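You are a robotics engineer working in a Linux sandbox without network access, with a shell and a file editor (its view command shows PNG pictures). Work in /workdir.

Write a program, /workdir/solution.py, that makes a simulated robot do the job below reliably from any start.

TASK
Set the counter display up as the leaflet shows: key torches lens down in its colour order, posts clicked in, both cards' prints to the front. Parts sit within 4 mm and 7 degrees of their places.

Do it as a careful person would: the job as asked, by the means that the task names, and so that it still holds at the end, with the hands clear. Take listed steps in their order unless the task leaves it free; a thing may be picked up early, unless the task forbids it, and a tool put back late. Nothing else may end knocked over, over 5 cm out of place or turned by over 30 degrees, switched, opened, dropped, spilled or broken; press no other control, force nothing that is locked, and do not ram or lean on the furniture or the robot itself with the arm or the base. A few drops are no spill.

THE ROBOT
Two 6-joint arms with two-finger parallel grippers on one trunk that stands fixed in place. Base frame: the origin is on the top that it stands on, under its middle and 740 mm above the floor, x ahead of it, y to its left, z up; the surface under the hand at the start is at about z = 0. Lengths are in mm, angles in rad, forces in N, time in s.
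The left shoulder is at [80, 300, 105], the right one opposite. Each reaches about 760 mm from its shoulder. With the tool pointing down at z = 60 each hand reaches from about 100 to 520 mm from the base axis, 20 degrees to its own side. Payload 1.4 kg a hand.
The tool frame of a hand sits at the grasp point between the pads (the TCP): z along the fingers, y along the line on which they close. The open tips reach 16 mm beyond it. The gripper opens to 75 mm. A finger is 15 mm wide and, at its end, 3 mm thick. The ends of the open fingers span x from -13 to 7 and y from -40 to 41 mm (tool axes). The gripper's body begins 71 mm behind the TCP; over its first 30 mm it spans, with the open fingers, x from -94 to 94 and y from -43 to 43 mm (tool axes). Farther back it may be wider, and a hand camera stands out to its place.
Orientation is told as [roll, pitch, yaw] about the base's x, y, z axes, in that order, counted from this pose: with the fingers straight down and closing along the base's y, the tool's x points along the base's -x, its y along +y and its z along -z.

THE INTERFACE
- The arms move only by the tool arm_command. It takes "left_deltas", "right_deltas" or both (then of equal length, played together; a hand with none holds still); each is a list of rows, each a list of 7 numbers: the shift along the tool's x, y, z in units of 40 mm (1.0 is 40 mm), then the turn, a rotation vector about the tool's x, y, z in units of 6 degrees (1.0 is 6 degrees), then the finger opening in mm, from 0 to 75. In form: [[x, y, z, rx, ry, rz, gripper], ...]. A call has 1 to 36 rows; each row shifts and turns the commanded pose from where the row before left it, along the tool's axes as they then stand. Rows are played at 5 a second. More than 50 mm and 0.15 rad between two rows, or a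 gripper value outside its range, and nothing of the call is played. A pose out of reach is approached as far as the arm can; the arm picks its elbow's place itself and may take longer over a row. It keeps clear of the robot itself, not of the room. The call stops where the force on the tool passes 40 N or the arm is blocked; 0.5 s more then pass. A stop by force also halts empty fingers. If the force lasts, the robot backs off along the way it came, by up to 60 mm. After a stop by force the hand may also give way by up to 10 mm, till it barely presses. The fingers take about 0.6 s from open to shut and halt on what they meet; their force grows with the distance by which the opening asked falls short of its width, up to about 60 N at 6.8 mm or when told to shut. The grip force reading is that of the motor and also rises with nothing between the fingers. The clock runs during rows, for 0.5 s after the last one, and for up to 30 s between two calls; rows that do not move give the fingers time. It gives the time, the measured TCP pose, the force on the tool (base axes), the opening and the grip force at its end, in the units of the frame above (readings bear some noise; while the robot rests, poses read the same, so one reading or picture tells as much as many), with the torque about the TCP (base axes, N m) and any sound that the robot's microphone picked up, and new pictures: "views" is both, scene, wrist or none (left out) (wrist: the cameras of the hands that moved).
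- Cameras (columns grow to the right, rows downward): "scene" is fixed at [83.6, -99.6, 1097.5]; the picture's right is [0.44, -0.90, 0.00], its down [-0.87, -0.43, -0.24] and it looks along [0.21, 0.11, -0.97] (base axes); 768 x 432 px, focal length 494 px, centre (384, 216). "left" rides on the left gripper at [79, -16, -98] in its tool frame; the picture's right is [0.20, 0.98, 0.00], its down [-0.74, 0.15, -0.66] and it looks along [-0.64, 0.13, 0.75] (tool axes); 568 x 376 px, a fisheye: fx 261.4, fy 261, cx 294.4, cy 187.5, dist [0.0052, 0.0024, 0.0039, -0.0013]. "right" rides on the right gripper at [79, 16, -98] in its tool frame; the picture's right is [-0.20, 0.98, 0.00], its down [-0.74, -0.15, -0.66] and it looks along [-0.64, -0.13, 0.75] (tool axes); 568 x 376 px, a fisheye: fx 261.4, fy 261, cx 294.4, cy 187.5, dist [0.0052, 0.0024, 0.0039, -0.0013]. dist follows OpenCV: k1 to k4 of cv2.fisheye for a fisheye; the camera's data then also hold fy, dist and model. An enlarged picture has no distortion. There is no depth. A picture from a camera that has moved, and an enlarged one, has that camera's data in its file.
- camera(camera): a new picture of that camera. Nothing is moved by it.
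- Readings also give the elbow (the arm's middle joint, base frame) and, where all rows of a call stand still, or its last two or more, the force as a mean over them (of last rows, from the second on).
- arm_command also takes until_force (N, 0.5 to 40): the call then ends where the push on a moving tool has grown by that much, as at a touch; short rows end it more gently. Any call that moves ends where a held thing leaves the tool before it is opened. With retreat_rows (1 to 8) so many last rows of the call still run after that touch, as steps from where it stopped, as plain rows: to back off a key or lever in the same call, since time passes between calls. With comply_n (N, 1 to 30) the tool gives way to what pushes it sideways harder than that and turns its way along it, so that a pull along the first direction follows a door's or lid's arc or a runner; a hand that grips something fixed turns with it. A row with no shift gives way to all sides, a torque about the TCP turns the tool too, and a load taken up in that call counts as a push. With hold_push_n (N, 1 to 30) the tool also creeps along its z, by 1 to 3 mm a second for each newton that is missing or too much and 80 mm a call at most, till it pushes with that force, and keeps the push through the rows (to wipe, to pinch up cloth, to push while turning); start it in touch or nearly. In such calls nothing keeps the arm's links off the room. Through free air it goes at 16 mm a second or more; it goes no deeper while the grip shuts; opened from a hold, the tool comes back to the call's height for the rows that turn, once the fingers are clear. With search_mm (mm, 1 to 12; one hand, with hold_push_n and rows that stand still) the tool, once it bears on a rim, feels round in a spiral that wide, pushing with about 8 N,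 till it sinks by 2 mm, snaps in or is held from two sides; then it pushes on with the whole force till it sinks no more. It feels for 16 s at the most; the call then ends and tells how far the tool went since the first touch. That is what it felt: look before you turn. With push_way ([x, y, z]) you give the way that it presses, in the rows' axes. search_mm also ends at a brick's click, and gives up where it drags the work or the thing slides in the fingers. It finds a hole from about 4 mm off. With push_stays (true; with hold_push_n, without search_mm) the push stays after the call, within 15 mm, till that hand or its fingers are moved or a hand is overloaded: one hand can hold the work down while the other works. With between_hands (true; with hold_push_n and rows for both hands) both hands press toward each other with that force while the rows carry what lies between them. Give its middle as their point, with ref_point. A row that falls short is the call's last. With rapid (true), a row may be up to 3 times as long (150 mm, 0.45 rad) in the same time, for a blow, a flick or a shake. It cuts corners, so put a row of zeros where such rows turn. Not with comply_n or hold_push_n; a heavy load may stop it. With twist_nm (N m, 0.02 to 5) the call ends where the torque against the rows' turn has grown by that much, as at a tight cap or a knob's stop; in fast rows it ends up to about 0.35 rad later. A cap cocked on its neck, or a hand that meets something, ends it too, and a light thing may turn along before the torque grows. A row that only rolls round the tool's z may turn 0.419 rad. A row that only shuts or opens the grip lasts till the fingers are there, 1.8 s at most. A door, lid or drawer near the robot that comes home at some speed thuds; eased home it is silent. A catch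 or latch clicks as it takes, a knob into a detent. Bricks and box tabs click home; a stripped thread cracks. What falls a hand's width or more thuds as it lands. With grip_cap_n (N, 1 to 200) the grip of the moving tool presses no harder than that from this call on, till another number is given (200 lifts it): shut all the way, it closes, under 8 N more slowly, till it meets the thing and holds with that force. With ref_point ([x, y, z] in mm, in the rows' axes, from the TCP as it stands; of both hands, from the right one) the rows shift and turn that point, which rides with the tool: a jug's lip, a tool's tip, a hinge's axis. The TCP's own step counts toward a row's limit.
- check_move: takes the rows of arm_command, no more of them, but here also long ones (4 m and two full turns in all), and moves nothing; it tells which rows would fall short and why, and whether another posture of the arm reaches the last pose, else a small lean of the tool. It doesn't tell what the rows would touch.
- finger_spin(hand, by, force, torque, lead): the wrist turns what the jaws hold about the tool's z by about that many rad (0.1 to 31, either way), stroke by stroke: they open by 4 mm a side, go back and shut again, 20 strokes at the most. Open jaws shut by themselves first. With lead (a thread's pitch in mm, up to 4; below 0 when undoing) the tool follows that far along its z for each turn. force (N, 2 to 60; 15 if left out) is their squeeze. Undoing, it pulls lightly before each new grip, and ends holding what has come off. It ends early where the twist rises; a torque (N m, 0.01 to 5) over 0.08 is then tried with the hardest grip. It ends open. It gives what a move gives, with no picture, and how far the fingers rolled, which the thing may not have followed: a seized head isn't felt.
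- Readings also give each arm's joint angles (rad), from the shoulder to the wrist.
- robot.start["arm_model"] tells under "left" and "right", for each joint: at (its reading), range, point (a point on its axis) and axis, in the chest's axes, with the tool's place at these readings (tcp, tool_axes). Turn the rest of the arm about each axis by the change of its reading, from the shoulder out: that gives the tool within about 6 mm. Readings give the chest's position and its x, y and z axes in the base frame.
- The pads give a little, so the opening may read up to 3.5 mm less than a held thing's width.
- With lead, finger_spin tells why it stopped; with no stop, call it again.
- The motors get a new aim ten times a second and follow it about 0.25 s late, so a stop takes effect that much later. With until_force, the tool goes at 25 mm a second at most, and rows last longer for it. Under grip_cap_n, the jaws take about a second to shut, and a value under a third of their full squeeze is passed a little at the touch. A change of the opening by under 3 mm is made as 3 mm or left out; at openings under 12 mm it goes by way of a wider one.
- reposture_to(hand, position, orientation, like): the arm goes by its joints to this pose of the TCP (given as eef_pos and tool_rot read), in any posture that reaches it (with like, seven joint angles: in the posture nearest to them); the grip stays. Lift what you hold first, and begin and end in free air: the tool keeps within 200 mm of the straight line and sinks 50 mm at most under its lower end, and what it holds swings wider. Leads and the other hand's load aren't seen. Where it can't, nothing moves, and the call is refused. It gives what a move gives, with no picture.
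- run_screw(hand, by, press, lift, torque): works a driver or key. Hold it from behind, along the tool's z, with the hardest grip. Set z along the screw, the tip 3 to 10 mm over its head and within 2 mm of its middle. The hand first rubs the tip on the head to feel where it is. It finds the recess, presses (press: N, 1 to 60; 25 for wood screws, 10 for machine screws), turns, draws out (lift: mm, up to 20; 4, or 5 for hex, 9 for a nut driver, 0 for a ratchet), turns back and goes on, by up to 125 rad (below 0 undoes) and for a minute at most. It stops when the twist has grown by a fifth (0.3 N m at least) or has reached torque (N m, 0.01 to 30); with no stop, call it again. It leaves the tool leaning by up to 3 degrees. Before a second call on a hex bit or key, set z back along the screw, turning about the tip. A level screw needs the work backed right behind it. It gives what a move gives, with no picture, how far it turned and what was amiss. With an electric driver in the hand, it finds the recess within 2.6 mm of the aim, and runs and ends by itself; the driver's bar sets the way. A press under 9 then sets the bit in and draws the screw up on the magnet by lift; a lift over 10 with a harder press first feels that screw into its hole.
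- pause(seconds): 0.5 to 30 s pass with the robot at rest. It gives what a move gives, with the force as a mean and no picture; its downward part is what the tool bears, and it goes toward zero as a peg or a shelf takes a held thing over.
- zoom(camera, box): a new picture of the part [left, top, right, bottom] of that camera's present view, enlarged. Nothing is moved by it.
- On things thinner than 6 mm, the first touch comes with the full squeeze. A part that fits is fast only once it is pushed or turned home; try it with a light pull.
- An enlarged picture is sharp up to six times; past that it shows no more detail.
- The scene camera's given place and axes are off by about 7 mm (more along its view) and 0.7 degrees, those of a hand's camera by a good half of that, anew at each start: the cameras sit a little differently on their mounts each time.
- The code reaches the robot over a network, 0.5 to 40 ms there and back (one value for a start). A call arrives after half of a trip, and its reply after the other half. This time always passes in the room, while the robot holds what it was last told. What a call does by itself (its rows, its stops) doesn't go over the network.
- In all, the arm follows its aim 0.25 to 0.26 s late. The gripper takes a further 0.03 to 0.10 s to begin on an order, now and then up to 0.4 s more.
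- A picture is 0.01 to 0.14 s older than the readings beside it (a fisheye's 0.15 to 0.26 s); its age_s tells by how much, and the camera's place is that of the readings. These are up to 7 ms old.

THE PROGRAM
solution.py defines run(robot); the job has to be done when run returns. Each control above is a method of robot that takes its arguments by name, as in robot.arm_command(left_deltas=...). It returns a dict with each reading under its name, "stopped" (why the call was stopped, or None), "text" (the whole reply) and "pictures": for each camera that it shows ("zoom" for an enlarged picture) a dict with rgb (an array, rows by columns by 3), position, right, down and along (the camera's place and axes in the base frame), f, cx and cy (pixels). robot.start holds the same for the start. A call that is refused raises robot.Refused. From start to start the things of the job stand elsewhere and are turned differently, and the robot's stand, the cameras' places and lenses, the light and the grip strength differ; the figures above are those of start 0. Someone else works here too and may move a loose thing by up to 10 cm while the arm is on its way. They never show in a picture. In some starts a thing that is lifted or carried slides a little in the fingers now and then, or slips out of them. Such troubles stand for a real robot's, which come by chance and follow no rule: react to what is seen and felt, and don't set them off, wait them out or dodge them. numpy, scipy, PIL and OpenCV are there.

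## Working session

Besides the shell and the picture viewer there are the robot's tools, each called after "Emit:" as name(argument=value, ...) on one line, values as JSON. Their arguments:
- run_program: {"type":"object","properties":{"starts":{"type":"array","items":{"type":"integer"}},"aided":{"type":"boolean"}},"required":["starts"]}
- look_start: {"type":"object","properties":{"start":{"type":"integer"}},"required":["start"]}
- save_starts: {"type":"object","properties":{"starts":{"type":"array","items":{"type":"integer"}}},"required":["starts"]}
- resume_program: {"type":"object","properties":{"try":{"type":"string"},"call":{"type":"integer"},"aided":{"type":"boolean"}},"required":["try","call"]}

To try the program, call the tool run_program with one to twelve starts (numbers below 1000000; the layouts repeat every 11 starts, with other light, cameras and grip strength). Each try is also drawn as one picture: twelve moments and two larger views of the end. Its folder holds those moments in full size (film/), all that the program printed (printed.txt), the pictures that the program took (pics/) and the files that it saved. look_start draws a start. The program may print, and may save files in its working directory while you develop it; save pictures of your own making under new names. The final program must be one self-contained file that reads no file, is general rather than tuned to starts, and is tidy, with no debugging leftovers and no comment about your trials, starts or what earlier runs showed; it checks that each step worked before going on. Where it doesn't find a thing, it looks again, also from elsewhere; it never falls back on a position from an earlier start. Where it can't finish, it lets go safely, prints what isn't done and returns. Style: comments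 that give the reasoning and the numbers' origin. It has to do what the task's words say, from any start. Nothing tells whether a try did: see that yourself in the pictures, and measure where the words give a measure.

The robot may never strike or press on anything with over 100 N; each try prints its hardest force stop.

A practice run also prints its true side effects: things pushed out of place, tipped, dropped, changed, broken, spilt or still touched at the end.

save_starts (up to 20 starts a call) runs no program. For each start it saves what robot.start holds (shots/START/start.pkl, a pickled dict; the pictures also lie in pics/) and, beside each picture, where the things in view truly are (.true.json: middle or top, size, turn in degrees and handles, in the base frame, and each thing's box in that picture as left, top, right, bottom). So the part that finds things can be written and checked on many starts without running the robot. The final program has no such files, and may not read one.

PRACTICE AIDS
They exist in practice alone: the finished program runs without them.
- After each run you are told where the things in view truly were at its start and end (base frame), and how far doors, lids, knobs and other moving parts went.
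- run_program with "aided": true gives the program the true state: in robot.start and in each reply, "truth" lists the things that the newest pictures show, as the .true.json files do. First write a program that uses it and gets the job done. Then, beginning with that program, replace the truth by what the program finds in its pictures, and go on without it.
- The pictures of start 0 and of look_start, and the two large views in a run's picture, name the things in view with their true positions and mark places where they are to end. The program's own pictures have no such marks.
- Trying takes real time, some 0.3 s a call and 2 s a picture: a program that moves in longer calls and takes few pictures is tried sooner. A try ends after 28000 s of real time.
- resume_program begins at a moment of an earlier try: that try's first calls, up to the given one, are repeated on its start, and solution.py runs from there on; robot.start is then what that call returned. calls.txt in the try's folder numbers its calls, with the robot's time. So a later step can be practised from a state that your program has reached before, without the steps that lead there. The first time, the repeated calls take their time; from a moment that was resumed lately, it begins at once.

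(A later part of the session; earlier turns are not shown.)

```bash
cd /workdir; ls; wc -l src/*.py; cat src/j_skill.py
```

```text
dev
keep
old
pics
runs
shots
solution.py
src
src_w6
src_w7
start0
tmp
   184 src/a_geom.py
   105 src/b_belief.py
   203 src/c_arm.py
   261 src/d_parts.py
   303 src/e_fit.py
   209 src/f_find.py
   248 src/g_hand.py
   285 src/h_cell.py
   184 src/i_plan.py
   363 src/j_skill.py
   208 src/k_job.py
  2553 total
# ----------------------------------------------------------------------------
# Taking, handing over and setting in
# ----------------------------------------------------------------------------
class Worker(Cell):
    def confirm(self, hand, thing):
        """Looks whether a thing, and what it stands on, is still where the plan has it."""
        loose, before = thing.stack[0], thing.pose
        if self.in_sight(hand, loose) > 0.15:
            group = [member for member in self.group(loose) if not member.shape.smooth or member is loose]
            view = self.close_view(hand, group, 20)
            if not self.follow(view, group):
                if loose.parent is None:
                    self.lose(loose)
                raise Trouble(f"the {loose.name} is not where it was")
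        distance, angle = apart(before, thing.pose)
        if distance > 15 or angle > 12 * DEG:
            raise Trouble(f"the {loose.name} has moved")

    def look_over(self, things):
        """Looks from ever new places till each thing is made out where it should be, three times at the most.
        One that was twice in sight and never made out counts as lost."""
        looks, made_out, used = dict.fromkeys(things, 0), set(), []

        def favour(along):
            # The display's rows and the cards show best from the front or the back.
            frontal = np.abs(along @ things[0].stack[0].pose[:3, 1]) if things[0].seat else 0.5
            return (0.5 + frontal) * np.min([np.ones(len(along))] + [norm(along - way, axis=1) for way in used], 0)

        for _ in range(8):
            pending = [thing for thing in looks if looks[thing] < 3]
            if not pending:
                break
            points = np.array([apply(thing.pose, thing.shape.box[-1] * Z) for thing in pending])
            hand = self.move_to_see([hand for hand in self.hands.values() if hand.held is None], points, np.ones(len(points)), (170, 380), favour)
            used.append(hand.camera.pose[:3, 2])
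            if things[0].seat:
                self.confirm(hand, things[0].stack[0])
            for thing in pending:
                # A card that is seen edge on tells nothing, nor does a part that is far off.
                sides, sight = np.ptp(thing.shape.box, axis=0), hand.camera.pose[:3, 3] - thing.centre
                breadth = np.abs(unit(sight) @ thing.pose[:3, :3]) @ (sides.min() / sides)
                if self.in_sight(hand, thing) > 0.35 and breadth > 0.25 and norm(sight) < 520:
                    looks[thing] += 1
                    if self.follow(self.close_view(hand, [thing]), [thing]):
                        made_out.add(thing)
                        looks[thing] += 3 * (thing.seat is None or all(np.less(thing.seat.miss(thing), (3, 5 * DEG))))
        missing = [thing for thing in things if looks[thing] > 1 and thing not in made_out]
        for thing in missing:
            thing.fell |= thing.seat is not None
            self.lose(thing)
        if missing:
            raise Trouble("not seen in its place: " + ", ".join(thing.name for thing in missing))

    def look_in_hand(self, hand):
        return self.follow(self.close_view(hand, [hand.held]), [hand.held])

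    def grip(self, hand, thing, grasp):
        """Comes to a grasp in stages, with a look at each, and shuts the fingers on the thing."""
        (tool, width, opening, _), seat = grasp, thing.seat
        q, obstacles = hand.posture(thing.pose @ tool)[None], Obstacles(self.fixed_blocks() + self.thing_blocks([thing]))
        opening = max((opening, released(width)), key=lambda opening: min(hand.clearance(q, obstacles, opening, True)[0], 3))
        way = hand.way_out(thing.pose @ tool, opening)
        hand.travel(hand.posture(moved(thing.pose @ tool, way)), opening)
        self.confirm(hand, thing)
        hand.settle(moved(thing.pose @ tool, 0.5 * way), 1.5)
        view = self.close_view(hand, [thing])
        if not self.follow(view, thing.stack):
            self.confirm(hand, thing)
        if len(thing.stack) > 1:
            self.follow(view, [thing])
        hand.settle(thing.pose @ tool, 0.8, tries=4)
        slip = to_vector(inv(hand.pose) @ thing.pose @ tool)
        hand.jaws(0, thing.kind.squeeze)
        # The pads give, so the opening reads up to 3.5 mm under the width.
        if not max(width - 5, 0.6) < hand.opening < width + 2.5:
            missed = hand.opening
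            hand.jaws(opening)
            hand.glide(moved(hand.pose, way))
            if self.other(hand).held is not thing:
                self.look_over([thing])
            raise Trouble(f"the fingers shut to {missed:.0f} mm on the {thing.name}, not to {width:.0f} mm")
        self.origins.setdefault(thing, thing.pose)
        # The pads have centred the thing and turned it flat against them.
        thing.put(hand.pose @ from_vector(slip * (1, 0, 1, 0, 1, 0)) @ inv(tool), SLID / 3, SLID, hand, hand.pose)
        hand.held, hand.held_width, hand.failures, hand.last_seat = thing, hand.opening, 0, seat

    def take(self, hand, thing, grasp):
        rise = thing.seat.depth + 15 if thing.seat else 30
        self.grip(hand, thing, grasp)
        hand.glide(moved(hand.pose, rise * Z), pace=8)
        self.look_in_hand(hand)

    def let_go(self, hand):
        """Opens and draws back. The command is first set to where the hand is, so that it does not spring."""
        opening = released(hand.held_width + 1)
        hand.held = None
        hand.glide(hand.pose, free=False)
        hand.jaws(opening)
        hand.back_out()

    def hand_over(self, giver, pose, grasp):
        thing = giver.held
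        giver.travel(giver.posture(pose @ inv(thing.local)))
        self.look_in_hand(giver)
        giver.settle(pose @ inv(thing.local), 2)
        taker = self.other(giver)
        self.grip(taker, thing, grasp)
        self.let_go(giver)
        self.look_in_hand(taker)

    def second_eye(self, hand, points, final):
        """Brings the other hand's camera to look across the way of this one's, which judges depth poorly.
        Failing that, the scene camera (None) may have a free view."""
        ray = unit(points.mean(0) - hand.camera.pose[:3, 3])

        def favour(along):
            # A white part shows better against the table than against the wall.
            return (norm(np.cross(along, ray), axis=1) - 0.3) * (1 - 0.6 * along[:, 2].clip(-0.4, 0))

        for distances in ((170, 340), (340, 560)):
            try:
                return [self.move_to_see([self.other(hand)], points, np.ones(len(points)), distances, favour, hand.blocks(final))]
            except NoWay:
                continue
        return [None] if self.in_sight(None, hand.held) > 0.5 else []

    def sight(self, eyes, thing, seat, points):
        """Pictures that show a thing and its seat together. For each in which the thing is made out, tells by
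        how much it corrected the thing's place over the seat."""
        corrections = []
        for eye in eyes:
            before = inv(seat.pose) @ thing.pose
            view = self.view(eye, np.vstack([points, apply(thing.pose, thing.shape.box)]))
            self.follow(view, seat.parent.stack + list(seat.guides))
            if self.follow(view, [thing]):
                corrections.append(apart(before, inv(seat.pose) @ thing.pose)[0])
        return corrections

    def lower(self, hand, seat, twin, eyes, points, offset):
        """Lines the held thing up over the seat's mouth and lowers it. Tells whether it went all the way down."""
        thing = hand.held

        def tool(height, aside=np.zeros(3)):
            return moved(seat.pose @ shift(*offset, height) @ twin @ inv(thing.local), aside)

        def left():
            return (inv(seat.pose) @ thing.pose)[2, 3]

        for look, (gap, near) in enumerate([(6, 1.2)] + 3 * [(3, 0.6)]):
            hand.settle(tool(seat.depth + gap), near, thing.local[:3, 3])
            corrections = self.sight(eyes, thing, seat, points)
            if not corrections:
                raise Trouble(f"the {thing.name} can't be made out in the hand")
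            if look and max(corrections) < 3:
                break
        else:
            raise Trouble(f"the pictures disagree on where the {thing.name} is")
        hand.settle(tool(seat.depth + 2), 0.5, thing.local[:3, 3])
        for height in np.arange(seat.depth - 6, 0, -15):
            hand.glide(tool(height), pace=5, free=False)
            if left() > height + 5:
                return False
        # The soft arm presses with some 0.4 N for each mm of overshoot; a small circle helps the chamfers.
        for over, radius in ((2, 0), (5, 0), (5, 1.5)):
            for angle in range(0, 361 if radius else 1, 90):
                hand.glide(tool(-over, radius * level(angle)), pace=5, free=False)
                if left() < seat.catch + 1.3:
                    return True
        # What has passed the mouth this far has met the bottom, and was believed a little too high.
        return left() < seat.catch + min(4, 0.3 * seat.depth)

    def set_in(self, hand, seat, twin):
        thing, hand.last_seat = hand.held, seat
        hovers = hand.posture(moved(seat.pose @ twin @ inv(thing.local), np.outer(seat.depth + np.array([40, 30, 20, 12]), Z)))
        hand.travel(hovers[np.minimum(leeway(hovers), 0.08).argmax()])
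        self.confirm(hand, seat.parent)
        self.look_in_hand(hand)
        (x, y, _), top = thing.shape.box[-1], seat.depth
        points = apply(seat.pose, box((-x - 12, x + 12), (-y - 12, y + 12), (top - 5, top + 15)))
        hand.settle(seat.pose @ shift(z=top + 10) @ twin @ inv(thing.local), 2, thing.local[:3, 3])
        mouth = apply(seat.pose, box((-x, 0, x), (-y, 0, y), (top + 2, top + 15)))
        eyes = self.second_eye(hand, mouth, hand.posture(seat.pose @ twin @ inv(thing.local))) + [hand]
        self.snapped = False
        hand.failures += 1  # till it lets go
        # The chamfers catch 2 mm; if the pictures mislead by more, it is tried beside the place that they show.
        for offset in [(0, 0), (0, 0)] + [(2.5, 0), (0, 2.5), (-2.5, 0), (0, -2.5)] * (hand.failures > 1):
            went_in = False
            try:
                went_in = self.lower(hand, seat, twin, eyes, points, offset)
            finally:
                if not (went_in or hand.emptied()):
                    hand.glide(moved(hand.pose, (top + 8 - (inv(seat.pose) @ thing.pose)[2, 3]) * Z), pace=6, free=False)
            if went_in:
                break
        else:
            raise Trouble(f"the {thing.name} does not go into its seat")
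        self.release_in(hand, seat)
        if not self.sight(eyes, thing, seat, points):
            self.look_over([thing])

    def release_in(self, hand, seat):
        """Presses the held thing home if the seat has a catch, and leaves it there."""
        thing = hand.held
        if seat.catch:
            self.press_home(hand, seat)
        seat.receive(thing)
        self.let_go(hand)

    def press_home(self, hand, seat):
        """Presses ever harder till the catch is heard. Friction takes a fifth, so the last try is just under 40 N."""
        q, point = hand.q.copy(), hand.held.centre
        hand.jaws(0, 60)
        with contextlib.suppress(Trouble):
            for force in np.unique(np.minimum((16, 24, 32, 40, 46), hand.strength(q, point))):
                if not self.snapped:
                    hand.press(q, point, force)
        seat.clicked = self.snapped
        with contextlib.suppress(Trouble):
            hand.press(q, point, 2)

    def press_anew(self, thing, whim):
        """Takes a part that has not clicked in by the grasp in which a hand presses hardest."""
        plan, seat = Plan(self, thing, whim), thing.seat
        costs = {hand: plan.picking(hand) + 3 * plan.weakness(hand, [thing.pose])[0] for hand in self.hands.values()}
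        hand = min(costs, key=lambda hand: costs[hand].min())
        if np.isinf(costs[hand].min()):
            raise NoWay(f"no grasp reaches the {thing.name}")
        self.snapped = False
        self.grip(hand, thing, plan.grasps[costs[hand].argmin()])
        self.release_in(hand, seat)

    def lay_down(self, hand, pose):
        thing = hand.held
        hand.travel(hand.posture(moved(pose @ inv(thing.local), 35 * Z)))
        self.look_in_hand(hand)
        hand.settle(moved(pose @ inv(thing.local), 6 * Z), 1.5)
        self.put_down(hand, pose)

    def put_down(self, hand, pose):
        thing = hand.held
        hand.glide(moved(pose @ inv(thing.local), -2.5 * Z), pace=4, free=False)
        thing.put(on_table(*thing.pose[:2, 3], yaw_of(thing.pose @ inv(pose))) @ shift(*-pose[:2, 3]) @ pose, NUDGED, NUDGED)
        self.let_go(hand)
        self.confirm(hand, thing)

    def recover(self, trouble):
        """After a trouble: what a hand has lost is sought round that place, but first in a seat right under it."""
        print(f"{trouble}; trying again")
        for hand in self.hands.values():
            hand.doubt(self.belief.P, 0.0 if isinstance(trouble, NoWay) else 0.5)
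            if hand.held is not None and hand.emptied():
                thing, seat, hand.held = hand.held, hand.last_seat, None
                thing.fell = True
                if seat and norm((thing.pose - seat.pose)[:2, 3]) < 25:
                    seat.receive(thing)
                    with contextlib.suppress(Trouble):
                        self.look_over([thing])
                else:
                    self.lose(thing)

    def put_all_down(self):
        """Lays whatever a hand holds on the nearest free place."""
        for hand in self.hands.values():
            thing = hand.held
            if thing is None:
                continue
            rest = max(thing.kind.rests, key=lambda rest: rest[2, :3] @ thing.pose[2, :3])
            x, y, yaw = self.random.normal(size=(3, 800)) * self.random.uniform(0, 1, 800) * [[150], [200], [1]]
            poses = on_table(thing.pose[0, 3] + x, thing.pose[1, 3] + y, yaw_of(thing.pose @ inv(rest)) + yaw) @ rest
            plan = Plan(self, thing)
            costs = plan.leaving(hand, poses)[:, -1] + shortfall(room(thing.kind, poses, plan.blocks), 3, 30) + np.hypot(x, y) / 50 + np.abs(yaw)
            if not np.isfinite(costs.min()):
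                raise NoWay(f"no place to lay the {thing.name} down")
            self.lay_down(hand, poses[costs.argmin()])

    def bring(self, thing, seat):
        """Takes one planned step after another, till the thing is seen to sit in its seat."""
        troubles = 0
        for step_count in range(30):
            try:
                self.search([part.stack[0] for part in (thing, seat.parent)])
                # What has clicked in, or carries other parts, or is shut in by them, is not taken out again.
                bound = seat.clicked or any(len(self.group(part)) > 1 for part in (thing, *seat.guides))
                if seat.holds(thing, 3, 5) or (thing.seat is seat and bound):
                    return
                if thing.seat is seat and seat.catch:
                    self.press_anew(thing, 0.7 * step_count)
                    continue
                hand, step, *details = Plan(self, thing, 0.7 * troubles).next_step(seat)
                if step == "take":
                    self.take(hand, thing, *details)
                else:
                    {"set in": self.set_in, "hand over": self.hand_over, "lay down": self.lay_down}[step](hand, *details)
            except Trouble as trouble:
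                troubles += 1
                self.recover(trouble)
                if troubles > 10:
                    break
        raise Trouble(f"the {thing.name} could not be brought to its place")

    def level_way(self, hand, thing, tool, goal):
        """The height and poses by which a tray goes to a goal: it slides if it can, else it goes low over the parts."""
        obstacles = Obstacles(self.fixed_blocks() + self.thing_blocks([thing]), -np.inf)
        line = hand.frames_at(np.linspace(*hand.posture(np.array([thing.pose, goal]) @ tool), 25))[6] @ inv(tool)
        line = on_table(line[:, 0, 3], line[:, 1, 3], yaw_of(line))
        outward = np.sin(np.linspace(0, np.pi, 25))[:, None] * unit((line[:, :3, 3] - hand.local[:3, 3]) * (1, 1, 0))
        # The rack is held far from its centre of mass, so it can only slide. The way may bow round what is in it.
        for bow, height in itertools.product((0, -50, 50, -100), (0, 48, 72) if thing.kind is BASE else (0,)):
            way = moved(line, bow * outward)
            q = hand.posture(moved(way @ tool, height * Z))
            if leeway(q).min() > 0.02:
                gaps, ramp = hand.clearance(q, obstacles, 30, load=apply(inv(tool), thing.kind.points)), np.arange(25) / 2 - 1
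                # Close to an end the way needs no more room than the end itself has.
                if (gaps > np.clip(np.minimum(gaps[0] + ramp, gaps[-1] + ramp[::-1]), 3 + height / 6, 8 + height / 6)).all():
                    return height, way
        return None

    def best_move(self, thing, poses, costs, whim):
        """The cheapest move to one of these poses: (cost, hand, grasp, goal, level way or None)."""
        plan, best = Plan(self, thing, whim), (np.inf, None, None, None, None)
        poses, costs = poses[np.isfinite(costs)], costs[np.isfinite(costs)]
        for hand in self.hands.values():
            picking = plan.picking(hand)
            plan.costs[hand][np.isinf(picking)] = np.inf
            total, barred = picking + plan.leaving(hand, poses) + costs[:, None], np.zeros(len(picking))
            for _ in range(min(60, np.isfinite(total).sum())):
                # A grasp whose ways turn out to be barred gives place to the others.
                k, g = np.unravel_index((total + 0.2 * barred).argmin(), total.shape)
                cost, total[k, g] = total[k, g], np.inf
                if cost >= best[0]:
                    break
                if thing.kind not in (BASE, RACK):
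                    best = (cost, hand, plan.grasps[g], poses[k], None)
                elif (way := self.level_way(hand, thing, plan.tools[g], poses[k])) and cost + way[0] / 50 < best[0]:
                    best = (cost + way[0] / 50, hand, plan.grasps[g], poses[k], way)
                barred[g] += 1
        return best

    def move(self, thing, hand, grasp, goal, level_way):
        if hand is None:
            raise NoWay(f"no way to move the {thing.name}")
        if level_way is None:
            self.take(hand, thing, grasp)
            self.lay_down(hand, goal)
            return
        height, way = level_way
        self.other(hand).park()
        self.grip(hand, thing, grasp)
        if height:
            hand.settle(moved(way[0] @ inv(thing.local), height * Z), 3, tries=3)
            self.look_in_hand(hand)
        hand.trace(hand.posture(moved(way @ inv(thing.local), (height + 1) * Z)))
        hand.settle(moved(goal @ inv(thing.local), (height > 0) * 10 * Z), 4, tries=2)
        hand.droop[:] = 0
        self.put_down(hand, goal)

    def clear_away(self, thing, wanted, whim):
        """Lays a part elsewhere, turned much as it is, since the blocks in wanted need its place."""
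        x, y, yaw = self.random.uniform((130, self.side_wall + 150, -0.6), (480, self.far_left - 100, 0.6), (1200, 3)).T
        poses = on_table(x, y, yaw) @ shift(*-thing.centre[:2]) @ thing.pose
        costs = shortfall(room(thing.kind, poses, self.fixed_blocks() + self.thing_blocks([thing])), 20, 55)
        costs += shortfall(room(thing.kind, poses, wanted), 60, 110) + np.hypot(x - thing.centre[0], y - thing.centre[1]) / 150
        self.move(thing, *self.best_move(thing, poses, costs, whim)[1:])
```

```bash
cd /workdir; cat src/k_job.py src/h_cell.py
```

```text
# ----------------------------------------------------------------------------
# The job
# ----------------------------------------------------------------------------
class Job(Worker):
    def __init__(self, robot):
        super().__init__(robot)
        self.leaflet, self.rack, self.base = self.add(LEAFLET), self.add(RACK), self.add(BASE)
        self.tall_step, self.low_step = self.add(TALL_STEP), self.add(LOW_STEP)
        self.torches = [self.add(kind) for kind in 2 * list(TORCHES.values())]
        self.caps = [self.add(CAP), self.add(CAP)]
        self.posts, self.header, self.price = [self.add(POST), self.add(POST)], self.add(HEADER), self.add(PRICE)
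        for thing, x, y, depth in ((self.posts[0], -100, 0, 20), (self.posts[1], 100, 0, 20), (self.header, 0, 52, 14), (self.price, 0, 0, 10)):
            # The posts stand upright on their feet; a card may lean by 5 degrees in its slot.
            foot, leaning = shift(x, y, RACK_TOP), np.array([1, 1, 1, 1 if x else 2, 1, 1])
            thing.put(foot, spread(0.3, 0.05, 0.4, 0.2) * leaning, spread(0.5, 0.3, 1.3, 0.5) * leaning, self.rack, foot)
            thing.seat = Seat(self.rack, thing.home, depth)
        self.order, self.places = None, []

    def survey(self):
        for hand in self.hands.values():
            hand.rise()
            self.calibrate(hand)
            hand.park()
        loose = [thing for thing in self.things if thing.parent is None]
        unsure = self.torches + self.caps
        self.find_all(loose)
        # An arm's errors come apart only in views from several postures.
        for hand in 2 * [self.left, self.right]:
            points = np.array([thing.centre for thing in loose])
            with contextlib.suppress(NoWay):
                self.move_to_see([hand], points, self.random.uniform(0.2, 1, len(loose)), (220, 380))
                self.take_bearings(hand, 3)
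        # A print may pass for a small part when it is seen from one place, but hardly from a second one.
        for _ in range(3):
            with contextlib.suppress(Trouble):
                self.look_over(unsure)
            unsure = [thing for thing in unsure if not thing.known]
            self.find_all(loose)

    def find_all(self, things):
        self.search(things)
        # Other work begins some way to the left of the job's things.
        self.far_left = max(self.leaflet.centre[1] + 420, max(thing.centre[1] for thing in things) + 130)

    def read_leaflet(self):
        readings, hand = [], None
        for attempt in range(12):
            order = colour_order(self.close_view(hand, [Fixture(LEAFLET.sketch, self.leaflet.pose)], 25), self.leaflet)
            if order and order in readings:
                self.order = order
                self.places = self.seats()
                return
            readings.append(order)
            if attempt % 4 == 3:
                self.lose(self.leaflet)
                self.search([self.leaflet])
            points, inward = apply(self.leaflet.pose, LEAFLET_DISCS), (self.leaflet.pose @ LEAFLET_LEAN)[:3, 1]
            with contextlib.suppress(NoWay):
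                hand = self.move_to_see(self.hands.values(), points, np.ones(8), (200, 450), lambda along: along @ inward)
                self.wide_view(hand)
        raise Trouble("the leaflet's colours could not be read twice alike")

    def place_base(self):
        """An arm reaches all seats well with the base 320 mm off and turned 65 degrees from facing it: the fingers
        have to lean along the header card to get high enough, and the wrist leans outward much better than aside."""
        foot = min((hand.local[:3, 3] for hand in self.hands.values()), key=lambda foot: norm(foot - self.rack.centre))
        inward, random, n = -np.sign(foot[1]), self.random, 1500
        reach, bearing = random.normal(325, 50, n), inward * random.uniform(-20, 75, n) * DEG
        places = on_table(foot[0] + reach * np.cos(bearing), foot[1] + reach * np.sin(bearing),
                          bearing + (random.choice((-1, 1), n) * random.normal(65, 16, n) - 90) * DEG)
        small = [self.low_step, self.tall_step] + self.torches + self.caps
        for attempt in range(12):
            try:
                self.put_all_down()
                self.search([self.base] + small)
                poses = np.array([self.base.pose, *places])
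                out = poses[:, :3, 3] - foot
                facing = np.arccos((unit(out) * poses[:, :3, 1]).sum(1).clip(-1, 1)) / DEG
                costs = ((norm(out, axis=1) - 320) / 40) ** 2 + ((facing - 65) / 12) ** 2
                costs += ((inward * np.arctan2(out[:, 1], out[:, 0]) / DEG - 20) / 25) ** 2
                # The hand leans toward the same end of the header card at the rack as at the base.
                costs += 8 * np.maximum(0, -(unit(out) * poses[:, :3, 0]).sum(1) * (unit(self.rack.pose[:3, 3] - foot) @ self.rack.pose[:3, 0]))
                # The hand needs room round the display. A part nearer than 40 mm is cleared away, at a price.
                costs += shortfall(room(BASE, poses, self.thing_blocks([self.base] + small)), 25, 130)
                costs += shortfall(room(BASE, poses, self.fixed_blocks()), 15, 50)
                gaps = np.array([room(BASE, poses, thing.blocks()) for thing in small])
                costs += np.minimum(shortfall(gaps, 40, 75), 4).sum(0)
                cost, *move = self.best_move(self.base, places, costs[1:], 0.2 * attempt)
                stay = not cost < costs[0] - 1.5 - 0.5 * attempt
                goal = self.base.pose if stay else move[2]
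                in_the_way = [thing for thing in small if room(BASE, goal[None], thing.blocks())[0] < 40]
                if in_the_way:
                    self.clear_away(random.choice(in_the_way), placed(goal, BASE.blocks), 0.2 * attempt)
                elif stay:
                    return
                else:
                    self.move(self.base, *move)
            except Trouble as trouble:
                self.recover(trouble)

    def seats(self):
        """The seats in the leaflet's order, each with the parts that fit it."""
        # The low step goes first: beside the tall one there would be no room for a finger.
        seats = [(Seat(self.base, shift(0, y, BASE_TOP), 4.8), [step]) for step, y in ((self.low_step, -29.1), (self.tall_step, 20.9))]
        for (step, x), colour in zip(itertools.product((self.tall_step, self.low_step), CUPS), self.order):
            seats.append((Seat(step, shift(x, 0, step.shape.box[-1, 2] - CUP_DEPTH), CUP_DEPTH),
                          [torch for torch in self.torches if torch.kind is TORCHES[colour]]))
        sockets = [Seat(self.base, shift(x, 59.05, BASE_TOP), 20, catch=2) for x in (-100, 100)]
        seats += [(socket, [post]) for socket, post in zip(sockets, self.posts)]
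        seats.append((Seat(self.base, shift(0, 59.05, BASE_TOP + GROOVE_FOOT), POST_LENGTH - GROOVE_FOOT, self.posts), [self.header]))
        seats += [(Seat(post, shift(z=POST_LENGTH - CAP_DEPTH), CAP_DEPTH), self.caps) for post in self.posts]
        return seats + [(Seat(self.base, shift(0, -63.2, BASE_TOP), 9.7), [self.price])]

    def fill(self, seat, parts):
        free = [part for part in parts if part.seat is seat] or [part for part in parts if part.seat is None or part.parent is self.rack]
        part = min(free, key=lambda part: norm(part.centre - seat.pose[:3, 3]) - 1000 * isinstance(part.parent, Hand))
        if part in (self.header, self.price) and part.parent is self.rack:
            self.draw_rack_near()
        self.bring(part, seat)

    def draw_rack_near(self):
        """A card is taken with the fingers in its plane, which shortens the reach; if need be the rack is drawn nearer."""
        seats = {parts[0]: seat for seat, parts in self.places if parts[0] in (self.header, self.price)}
        for attempt in range(5):
            try:
                self.put_all_down()
                self.search([self.rack])
                x, y, yaw = self.random.normal((-50, 0, 0), (50, 50, 0.35), (800, 3)).T
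                places = shift(*self.rack.pose[:2, 3]) @ on_table(x, y, yaw) @ turn(z=yaw_of(self.rack.pose))
                costs = np.zeros(len(places) + 1)
                for other in [other for other in seats if other.parent is self.rack]:
                    plan = Plan(self, other, without=[self.rack])
                    plan.aim_for(seats[other])
                    poses = np.array([self.rack.pose, *places]) @ other.local
                    costs += np.min([(plan.taking(hand, poses) + plan.finish[hand]).min(1) for hand in self.hands.values()], 0)
                if costs[0] < min(costs.min() + 5, 14):
                    break
                gaps = room(RACK, places, self.fixed_blocks() + self.thing_blocks([self.rack]))
                costs = costs[1:] + shortfall(gaps, 12, 50) + np.hypot(x, y) / 50 + np.abs(yaw) * 3
                self.move(self.rack, *self.best_move(self.rack, places, costs, 0.7 * attempt)[1:])
            except Trouble as trouble:
                self.recover(trouble)

    def return_rack(self):
        if self.rack not in self.origins:
            return
        home = self.origins[self.rack]
        for attempt in range(6):
            try:
                self.put_all_down()
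                self.search([self.rack])
                distance, angle = apart(self.rack.pose, home)
                if distance < 25 and angle < 12 * DEG:
                    return
                x, y, yaw = self.random.normal(0, (8, 8, 0.05), (100, 3)).T
                self.move(self.rack, *self.best_move(self.rack, home @ on_table(x, y, yaw), np.hypot(x, y) / 5, 0.7 * attempt)[1:])
            except Trouble as trouble:
                self.recover(trouble)
        raise Trouble("the rack is not back in its place")

    def undone(self, places, distance=4, angle=7):
        return [parts[0].name for seat, parts in places if not any(seat.holds(part, distance, angle) for part in parts)]

    def complete(self, places):
        """Fills the seats in their order, then looks them all over, since a finger may have brushed an earlier part."""
        for _ in range(4):
            for seat, parts in places:
                self.fill(seat, parts)
            try:
                self.look_over([part for seat, parts in places for part in parts if part.seat is seat])
                if not self.undone(places, 3, 5):
                    return
            except Trouble as trouble:
                self.recover(trouble)

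    def work(self):
        self.survey()
        self.read_leaflet()
        self.place_base()
        # The torches are looked over while the posts and the header card don't yet bar the way to them.
        self.complete(self.places[:10])
        try:
            for seat, parts in self.places[10:]:
                self.fill(seat, parts)
        finally:
            self.return_rack()
        self.complete(self.places)

    def withdraw(self):
        """Leaves both hands empty and clear of the work."""
        for step in (self.put_all_down, self.left.park, self.right.park):
            for _ in range(3):
                try:
                    step()
                    break
                except Trouble as trouble:
                    self.recover(trouble)


def run(robot):
    job = Job(robot)
    try:
        job.work()
    except Trouble as trouble:
        print(f"Stopped: {trouble}.")
    job.withdraw()
    undone = job.undone(job.places) if job.places else ["all parts"]
    print("Not in place: " + ", ".join(undone) if undone else "The display is set up.")
# ----------------------------------------------------------------------------
# The work place: what stands where, and looking at it
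# ----------------------------------------------------------------------------
# Each picture of a hand's camera seems to be taken from a slightly different place, since no shape is exact.
# With that in the belief, a picture tells mainly how the things in it lie to each other.
PICTURE_ERROR = spread(0.5, 0.7, 0.1, 0.1)


class Cell:
    def __init__(self, robot):
        self.robot, self.belief, self.random = robot, Belief(), np.random.default_rng(0)
        self.hands = {side: Hand(self, side, robot.start) for side in ("left", "right")}
        self.left, self.right = self.hands.values()
        self.lenses = robot.start["pictures"]
        self.scene_camera = Frame(self.belief, camera_in(self.lenses["scene"]), spread(7, 12, 0.7, 0.7))
        for side, hand in self.hands.items():
            hand.camera = Frame(self.belief, inv(hand.aim) @ camera_in(self.lenses[side]), spread(4, 4, 0.5, 0.5), hand)
        for hand in self.hands.values():
            hand.lens = Frame(self.belief, np.eye(4), PICTURE_ERROR, hand.camera)
        self.things, self.lost, self.origins, self.tints, self.snapped, self.stirred = [], {}, {}, {}, False, False
        # The room's side wall can be as near as 180 mm to the right arm, but the hand starts clear of it.
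        self.side_wall, self.far_left = min(-440, self.right.pose[1, 3] - 120), None

    def add(self, kind):
        self.things.append(Thing(self.belief, kind))
        return self.things[-1]

    def call(self, control, **arguments):
        try:
            reply = getattr(self.robot, control)(**arguments)
        except self.robot.Refused as refusal:
            raise Trouble(f"{control} was refused: {refusal}") from refusal
        for hand in self.hands.values():
            if control != "zoom":
                hand.take(reply)
        self.stirred = control == "arm_command"
        self.snapped |= any("heard" in line and ("snap" in line or "click" in line) for line in reply.get("text", "").splitlines())
        return reply

    def other(self, hand):
        return self.left if hand is self.right else self.right

    def group(self, thing):
        """The thing, and all that stands on it."""
        return [thing] + [other for other in self.things if other is not thing and other.found and other.rides_on(thing)]

    def lose(self, thing):
        """Till the thing is found again, the hands keep over all places within 100 mm of where it was."""
        points = np.vstack([apply(member.pose, member.shape.box) for member in self.group(thing)])
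        reach, top = norm(points[:, :2] - thing.centre[:2], axis=1).max() + 100, np.ptp(points[:, 2])
        self.lost[thing] = (shift(*thing.centre[:2], top / 2), np.array([reach, reach, top / 2, reach]))
        for member in self.group(thing):
            member.doubt(self.belief.P, 1)
        thing.put(thing.pose, NUDGED, NUDGED)
        thing.found = False

    def fixed_blocks(self):
        """The pole between the arms with its foot and head, the arms' feet, and the walls (the back one 680 mm off or more)."""
        blocks = [block((-60, 38), (-40, 40), (0, 1000), 40), block((-66, 66), (-66, 66), (0, 50), 66),
                  block((-300, 60), (-110, 110), (430, 1000)), block((680, 900), (-1500, 1500), (0, 1500)),
< truncated lines 269-273 >
...           # Till they are found, the rack's posts and the leaflet may stand anywhere in these two zones.
            return blocks + [block((300, 700), (-900, 1200), (0, 165)), block((500, 700), (-900, 1200), (0, 290))]
        # Beyond the job's things lies other work: low parts, and a leaflet of its own behind them.
        return blocks + [block((100, 700), (self.far_left, 1500), (0, 60)), block((460, 700), (self.far_left, 1500), (0, 290))]

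    def thing_blocks(self, without=()):
        return [b for thing in self.things if thing.known and not any(thing.rides_on(w) for w in without)
                for b in thing.blocks()] + [zone for thing, zone in self.lost.items() if not thing.found]

    def obstacles(self, hand, transit=False, more=()):
        """All that a hand may meet. On its way it keeps over the height of a lying part, which may have moved."""
        return Obstacles(self.fixed_blocks() + self.thing_blocks([hand]) + self.other(hand).blocks() + list(more), 35 if transit else 0)

    def bodies(self):
        return [thing for thing in self.things if thing.known] + self.left.bodies() + self.right.bodies() + [Fixture(POLE_SHAPE, np.eye(4))]

    def view(self, hand, points):
        """An enlarged picture of these points from a hand's camera, or with None from the scene camera."""
        camera, name = (hand.camera, hand.side) if hand else (self.scene_camera, "scene")
        lens, c = self.lenses[name], apply(inv(camera.pose), points)
        size = np.array(lens["rgb"].shape[1::-1])
        off_axis = np.arctan2(norm(c[:, :2], axis=1), c[:, 2])
        # The fisheye's radius is its angle to within 1 %. Beyond 50 degrees a flat picture is stretched too much.
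        radius = np.minimum(off_axis, 50 * DEG) if hand else np.tan(np.minimum(off_axis, 60 * DEG))
        uv = unit(c[:, :2]) * radius[:, None] * lens["f"] + [lens["cx"], lens["cy"]]
        low, high = uv.min(0).clip(0, size), uv.max(0).clip(0, size)
        half = np.maximum((high - low) / 2 + 6, 32)
        middle = (low + high) / 2
        corners = np.r_[(middle - half).clip(0, size - 40), (middle + half).clip(40, size)]
        # A picture is up to 0.26 s old, and the arm ends its move as much later than its last row.
        if self.stirred:
            time.sleep(0.4)
        picture = self.call("zoom", camera=name, box=[int(v) for v in corners])["pictures"]["zoom"]
        if hand:
            # The picture tells where the camera was read, and so where the arm had crept to by then.
            hand.read(camera_in(picture) @ inv(camera.home))
            self.belief.fade(hand.lens.part, 0.0, np.diag(PICTURE_ERROR ** 2))
        return View(picture, hand.lens if hand else camera, self.bodies(), self.tints.get(name, 0.0))

    def close_view(self, hand, things, margin=12):
        points = np.vstack([apply(thing.pose, thing.shape.box) for thing in things])
        return self.view(hand, (points[:, None] + margin * np.vstack([np.eye(3), -np.eye(3)])).reshape(-1, 3))

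    def wide_view(self, hand, points=None):
        """A view of much of the table, from which the camera's colour cast is learnt."""
        view = self.view(hand, apply(hand.camera.pose, box((-1, 1), (-1, 1), [0.8])) if points is None else points)
        tint = tint_of(view)
        if tint is not None:
            view.tint = self.tints[hand.side if hand else "scene"] = tint
        return view

    def calibrate(self, hand):
        """Finds how the camera truly sits on the hand, from the hand's own fingers."""
        reading = pose_in(self.call("pause", seconds=0.5), hand.side)
        picture = self.call("zoom", camera=hand.side, box=[150, 100, 430, 376])["pictures"]["zoom"]
        hand.camera.home = inv(reading) @ camera_in(picture)
        view = View(picture, hand.camera, hand.bodies())
        fit = Fit(view, view.scene[:2], self.belief.P).seek()
        if fit.match > GOOD_MATCH:
            fit.accept()
        return fit.match > GOOD_MATCH

    def follow(self, view, things):
        """Corrects the belief about a thing, and others that stand on it, by a view. Tells whether they are there."""
        first, fits = things[0], []
        # The arm that holds it, or else the one that looks, may be off too, unless this view has just shown it true.
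        arms = [hand for hand in self.hands.values() if first.rides_on(hand) != view.camera.rides_on(hand)
                and (first.rides_on(hand) or not view.anchored)]
        # It is sought ever farther off; a farther place has to fit clearly better.
        for slack, enough in ((0, 0.86), (1, 0.8), (3, 0)):
            P = self.belief.P.copy()
            for frame in arms + things:
                frame.doubt(P, slack)
            fit = Fit(view, things, P).seek(4 if slack else 2)
            fits.append((fit.worth - 0.05 * len(fits), fit))
            if fit.worth > enough - 0.1 * first.shape.smooth:
                break
        fit = max(fits, key=lambda fit: fit[0])[1]
        # A step that is taken to lie one cup along from where it is still meets two thirds of its edges.
        if first.kind in (LOW_STEP, TALL_STEP) and fit.match < 0.86:
            along, pitch = np.arange(len(fit.x)) == first.part.start, CUPS[1] - CUPS[0]
            rivals = [Fit(view, things, fit.P + np.diag(along * pitch ** 2)) for _ in range(2)]
            for rival, by in zip(rivals, (pitch, -pitch)):
                rival.refine(fit.x + along * by, (4, 2.5, 1.5, 0.8))
            fit = max([fit] + rivals, key=lambda rival: rival.match + 0.08 * (rival is fit))
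        # A smooth thing has only its outline, for part of which other edges may pass, so its colour has to show too.
        if fit.match < GOOD_MATCH or fit.surprise > 40 or (first.shape.smooth and fit.match < 0.85 and colour_match(fit) < 0.25):
            return False
        fit.accept()
        view.anchored = True
        return True

    def viewpoints(self, hand, points, weights, distances, favour, avoid):
        """Free postures that show many of the points, the best first, each with its worth."""
        n, random = 8000, self.random
        along = unit(random.normal(size=(n, 3)) - 0.8 * Z)
        eyes = points[random.choice(len(points), n, p=weights / weights.sum())] - along * random.uniform(*distances, (n, 1))
        cameras = from_axes(unit(np.cross(along, random.normal(size=(n, 3)))), along, eyes)
        # The fingers fill the picture's lower part, so the camera aims 10 degrees beyond the points.
        cameras = cameras @ turn(x=-10 * DEG)
        q = hand.posture(cameras @ inv(hand.camera.local))
        keep = leeway(q) > 0.08
        q, cameras, along = q[keep], cameras[keep], along[keep]
        seen = apply(inv(cameras), points)
        inside = (np.abs(seen[..., :2]).max(2) < 0.6 * seen[..., 2]) & (norm(seen, axis=2) < 1.5 * distances[1])
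        liking = (1 - 0.08 * norm(q - hand.q, axis=1)) * (1 if favour is None else favour(along))
        best, obstacles = [], self.obstacles(hand, True, avoid)
        for some in np.array_split(np.argsort(-(inside @ weights) * liking), 8):
            if len(some) and len(best) < 25:
                best += list(some[hand.clearance(q[some], obstacles, hand.opening, load=hand.load()) > 25])
        scene = [thing for thing in self.things if thing.known and not thing.rides_on(hand)] + self.other(hand).bodies()
        scene.append(Fixture(POLE_SHAPE, np.eye(4)))
        result = []
        for k in best[:25]:
            tool = cameras[k] @ inv(hand.camera.local)
            eye = Eye(Fixture(None, cameras[k]), 300, 0)
            own = [Fixture(body.shape, tool @ body.local) for body in hand.bodies()[:3]]
            shows = inside[k] & (eye.cast(eye.pixels(points), scene + own)[0] > seen[k, :, 2] - 30)
            result.append((shows @ weights * liking[k], q[k]))
        return sorted(result, key=lambda r: -r[0])

    def move_to_see(self, hands, points, weights, distances, favour=None, avoid=()):
        """Takes one of the hands to where its camera shows the points, and returns it; favour rates the ways of looking."""
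        options = [(*option, hand) for hand in hands for option in self.viewpoints(hand, points, weights, distances, favour, avoid)[:3]]
        for worth, q, hand in sorted(options, key=lambda option: -option[0]):
            if worth > 0:
                try:
                    hand.travel(q)
                    return hand
                except NoWay:
                    continue
        raise NoWay("no free place to look from")

    def in_sight(self, hand, thing):
        """The share of the thing that a hand's camera, or the scene camera, should have before it, unhidden."""
        eye, points = Eye(hand.camera if hand else self.scene_camera, 300, 0), apply(thing.pose, thing.kind.points)
        seen = apply(inv(eye.camera.pose), points)
        depth = eye.cast(eye.pixels(points), [body for body in self.bodies() if body not in self.group(thing)])[0]
        return np.mean((np.abs(seen[:, :2]).max(1) < 0.8 * seen[:, 2]) & (depth > seen[:, 2] - 15))

    def discover(self, hand, view, things, least):
        """Seeks in a wide view those of the things that are not known, and looks closer at the likeliest spots."""
        pixels = pixel_grid((0, 0), view.size - 1, 2)
        missing = {thing.kind: thing for thing in things if not thing.known}
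        colours = new_colours(view, pixels, (), any(thing.fell for thing in missing.values()))
        spots = [(*resting_poses(view, self.group(thing), spot)[0][:2], kind)
                 for kind, thing in missing.items() for spot in blobs(view, kind, colours, pixels)[:8]]
        # The leaflet and the rack come first, since their prints resemble the parts; else the best match gets a spot.
        for score, pose, kind in sorted(spots, key=lambda spot: -spot[0] - (spot[2] in (LEAFLET, RACK))):
            thing = next((thing for thing in things if thing.kind is kind and not thing.known), None)
            spot = apply(pose, kind.sketch.centre)
            if thing is None or score < least:
                continue
            # What is known explains a spot, and so does the foot of the leaflet's stand.
            known = [other for other in self.things if other.known and not (thing.fell and other.kind in PLAIN)]
            if view.cast(view.pixels([spot]), known)[1][0] >= 0 or any(
                    other.kind is LEAFLET and room(kind, pose[None], other.blocks())[0] < -20 for other in known):
                continue
            there = [Fixture(member.kind.sketch, pose @ inv(thing.pose) @ member.pose) for member in self.group(thing)]
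            # From above, one step nearly passes for the other, so both are tried.
            rivals = [other for other in things if not other.known and (other is thing or {kind, other.kind} == {LOW_STEP, TALL_STEP})]
            recognise(self.close_view(hand, there, 25), [self.group(other) for other in rivals], spot)

    def take_bearings(self, hand, most):
        """Calibrates an arm on the largest few known things that its camera has in sight."""
        loose = [thing for thing in self.things if thing.known and thing.parent is None and thing.kind is not LEAFLET
                 and self.in_sight(hand, thing) > 0.5]
        for thing in sorted(loose, key=lambda thing: -norm(thing.shape.box[-1]) / norm(thing.centre - hand.camera.pose[:3, 3]))[:most]:
            group = self.group(thing)
            self.follow(self.close_view(hand, group, 30), group)

    def uncover(self, points, weights):
        """Turns the free arms so that they hide as little as they can of the points from the scene camera."""
        eye = self.scene_camera.pose[:3, 3]
        for hand in [hand for hand in self.hands.values() if hand.held is None]:
            q = np.array([hand.q] + [(swing, lean, *hand.rest[2:]) for swing in np.arange(-1.2, 1.3, 0.3) for lean in (-0.65, -0.3, 0)])
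            frames = hand.frames_at(q)
            centres = np.concatenate([hand.link_centres(frames), apply(frames[6], hand.OUTLIERS)], 1)
            hidden = (norm(np.cross(centres[:, :, None] - eye, unit(points - eye)), axis=3) < 80).any(1) @ weights
            hidden[1:] += 0.05 * weights.sum() + np.where(hand.clearance(q[1:], self.obstacles(hand, True), hand.opening) > 25, 0, np.inf)
            if hidden.argmin():
                hand.travel(q[hidden.argmin()])

    def search(self, things):
        """Finds things by the scene camera and the free hands' cameras in turn, each time looking where none has yet."""
        points = box(np.arange(20, 640, 40), np.arange(TABLE_TOP[0, 1] + 70, self.far_left or 720, 40), [10])
        weights = np.full(len(points), 0.01 if self.far_left else 1.0)
        for thing in things:
            if thing in self.lost:
                weights += np.exp(-(norm(points - self.lost[thing][0][:3, 3], axis=1) / 110) ** 2)
        for attempt in range(21):
            missing = [thing for thing in things if not thing.known]
            if not missing:
                return
            try:
                if attempt % 3 == 0 or attempt == 1:
                    self.uncover(points, weights)
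                    hand, zones = None, [box((0, 620), (y - 300, y + 300), (0, 100)) for y in (-400, 50, 500)]
                else:
                    hand, zones = self.move_to_see([hand for hand in self.hands.values() if hand.held is None], points, weights, (260, 480)), [None]
                    self.take_bearings(hand, 2)
            except NoWay:
                weights = np.sqrt(weights)
                continue
            bare, faced = np.zeros((2, len(points)), bool)
            for zone in zones:
                view = self.wide_view(hand, zone)
                self.discover(hand, view, missing, 0.25 if attempt < 4 else 0.12)
                pixels = view.pixels(points)
                owner, inside = view.cast(pixels, view.scene)[1], view.holds(pixels, 30)
                known = np.isin(owner, [k for k, body in enumerate(view.scene) if body in self.things and body.kind is not LEAFLET])
                bare |= inside & (known | ((owner < 0) & (colours_at(view, pixels[None])[0] == NAMES.index("table"))))
                faced |= inside & (hand is not None)
            # A thing is made out only where all of it shows, so the rim of a patch that is not bare is seen again.
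            bare = np.array([bare[norm(points - point, axis=1) < 60].all() for point in points])
            weights *= np.where(bare, 0.15, np.where(faced, 0.5, 1))
            if self.far_left is None:
                # The job's things stand clear of the side wall, the rack by 310 mm or more.
                self.side_wall = min([self.side_wall] + [thing.centre[1] - (310 if thing.kind is RACK else 180) for thing in things if thing.known])
        if not all(thing.known for thing in things):
            raise Trouble("not found: " + ", ".join(thing.name for thing in things if not thing.known))
```

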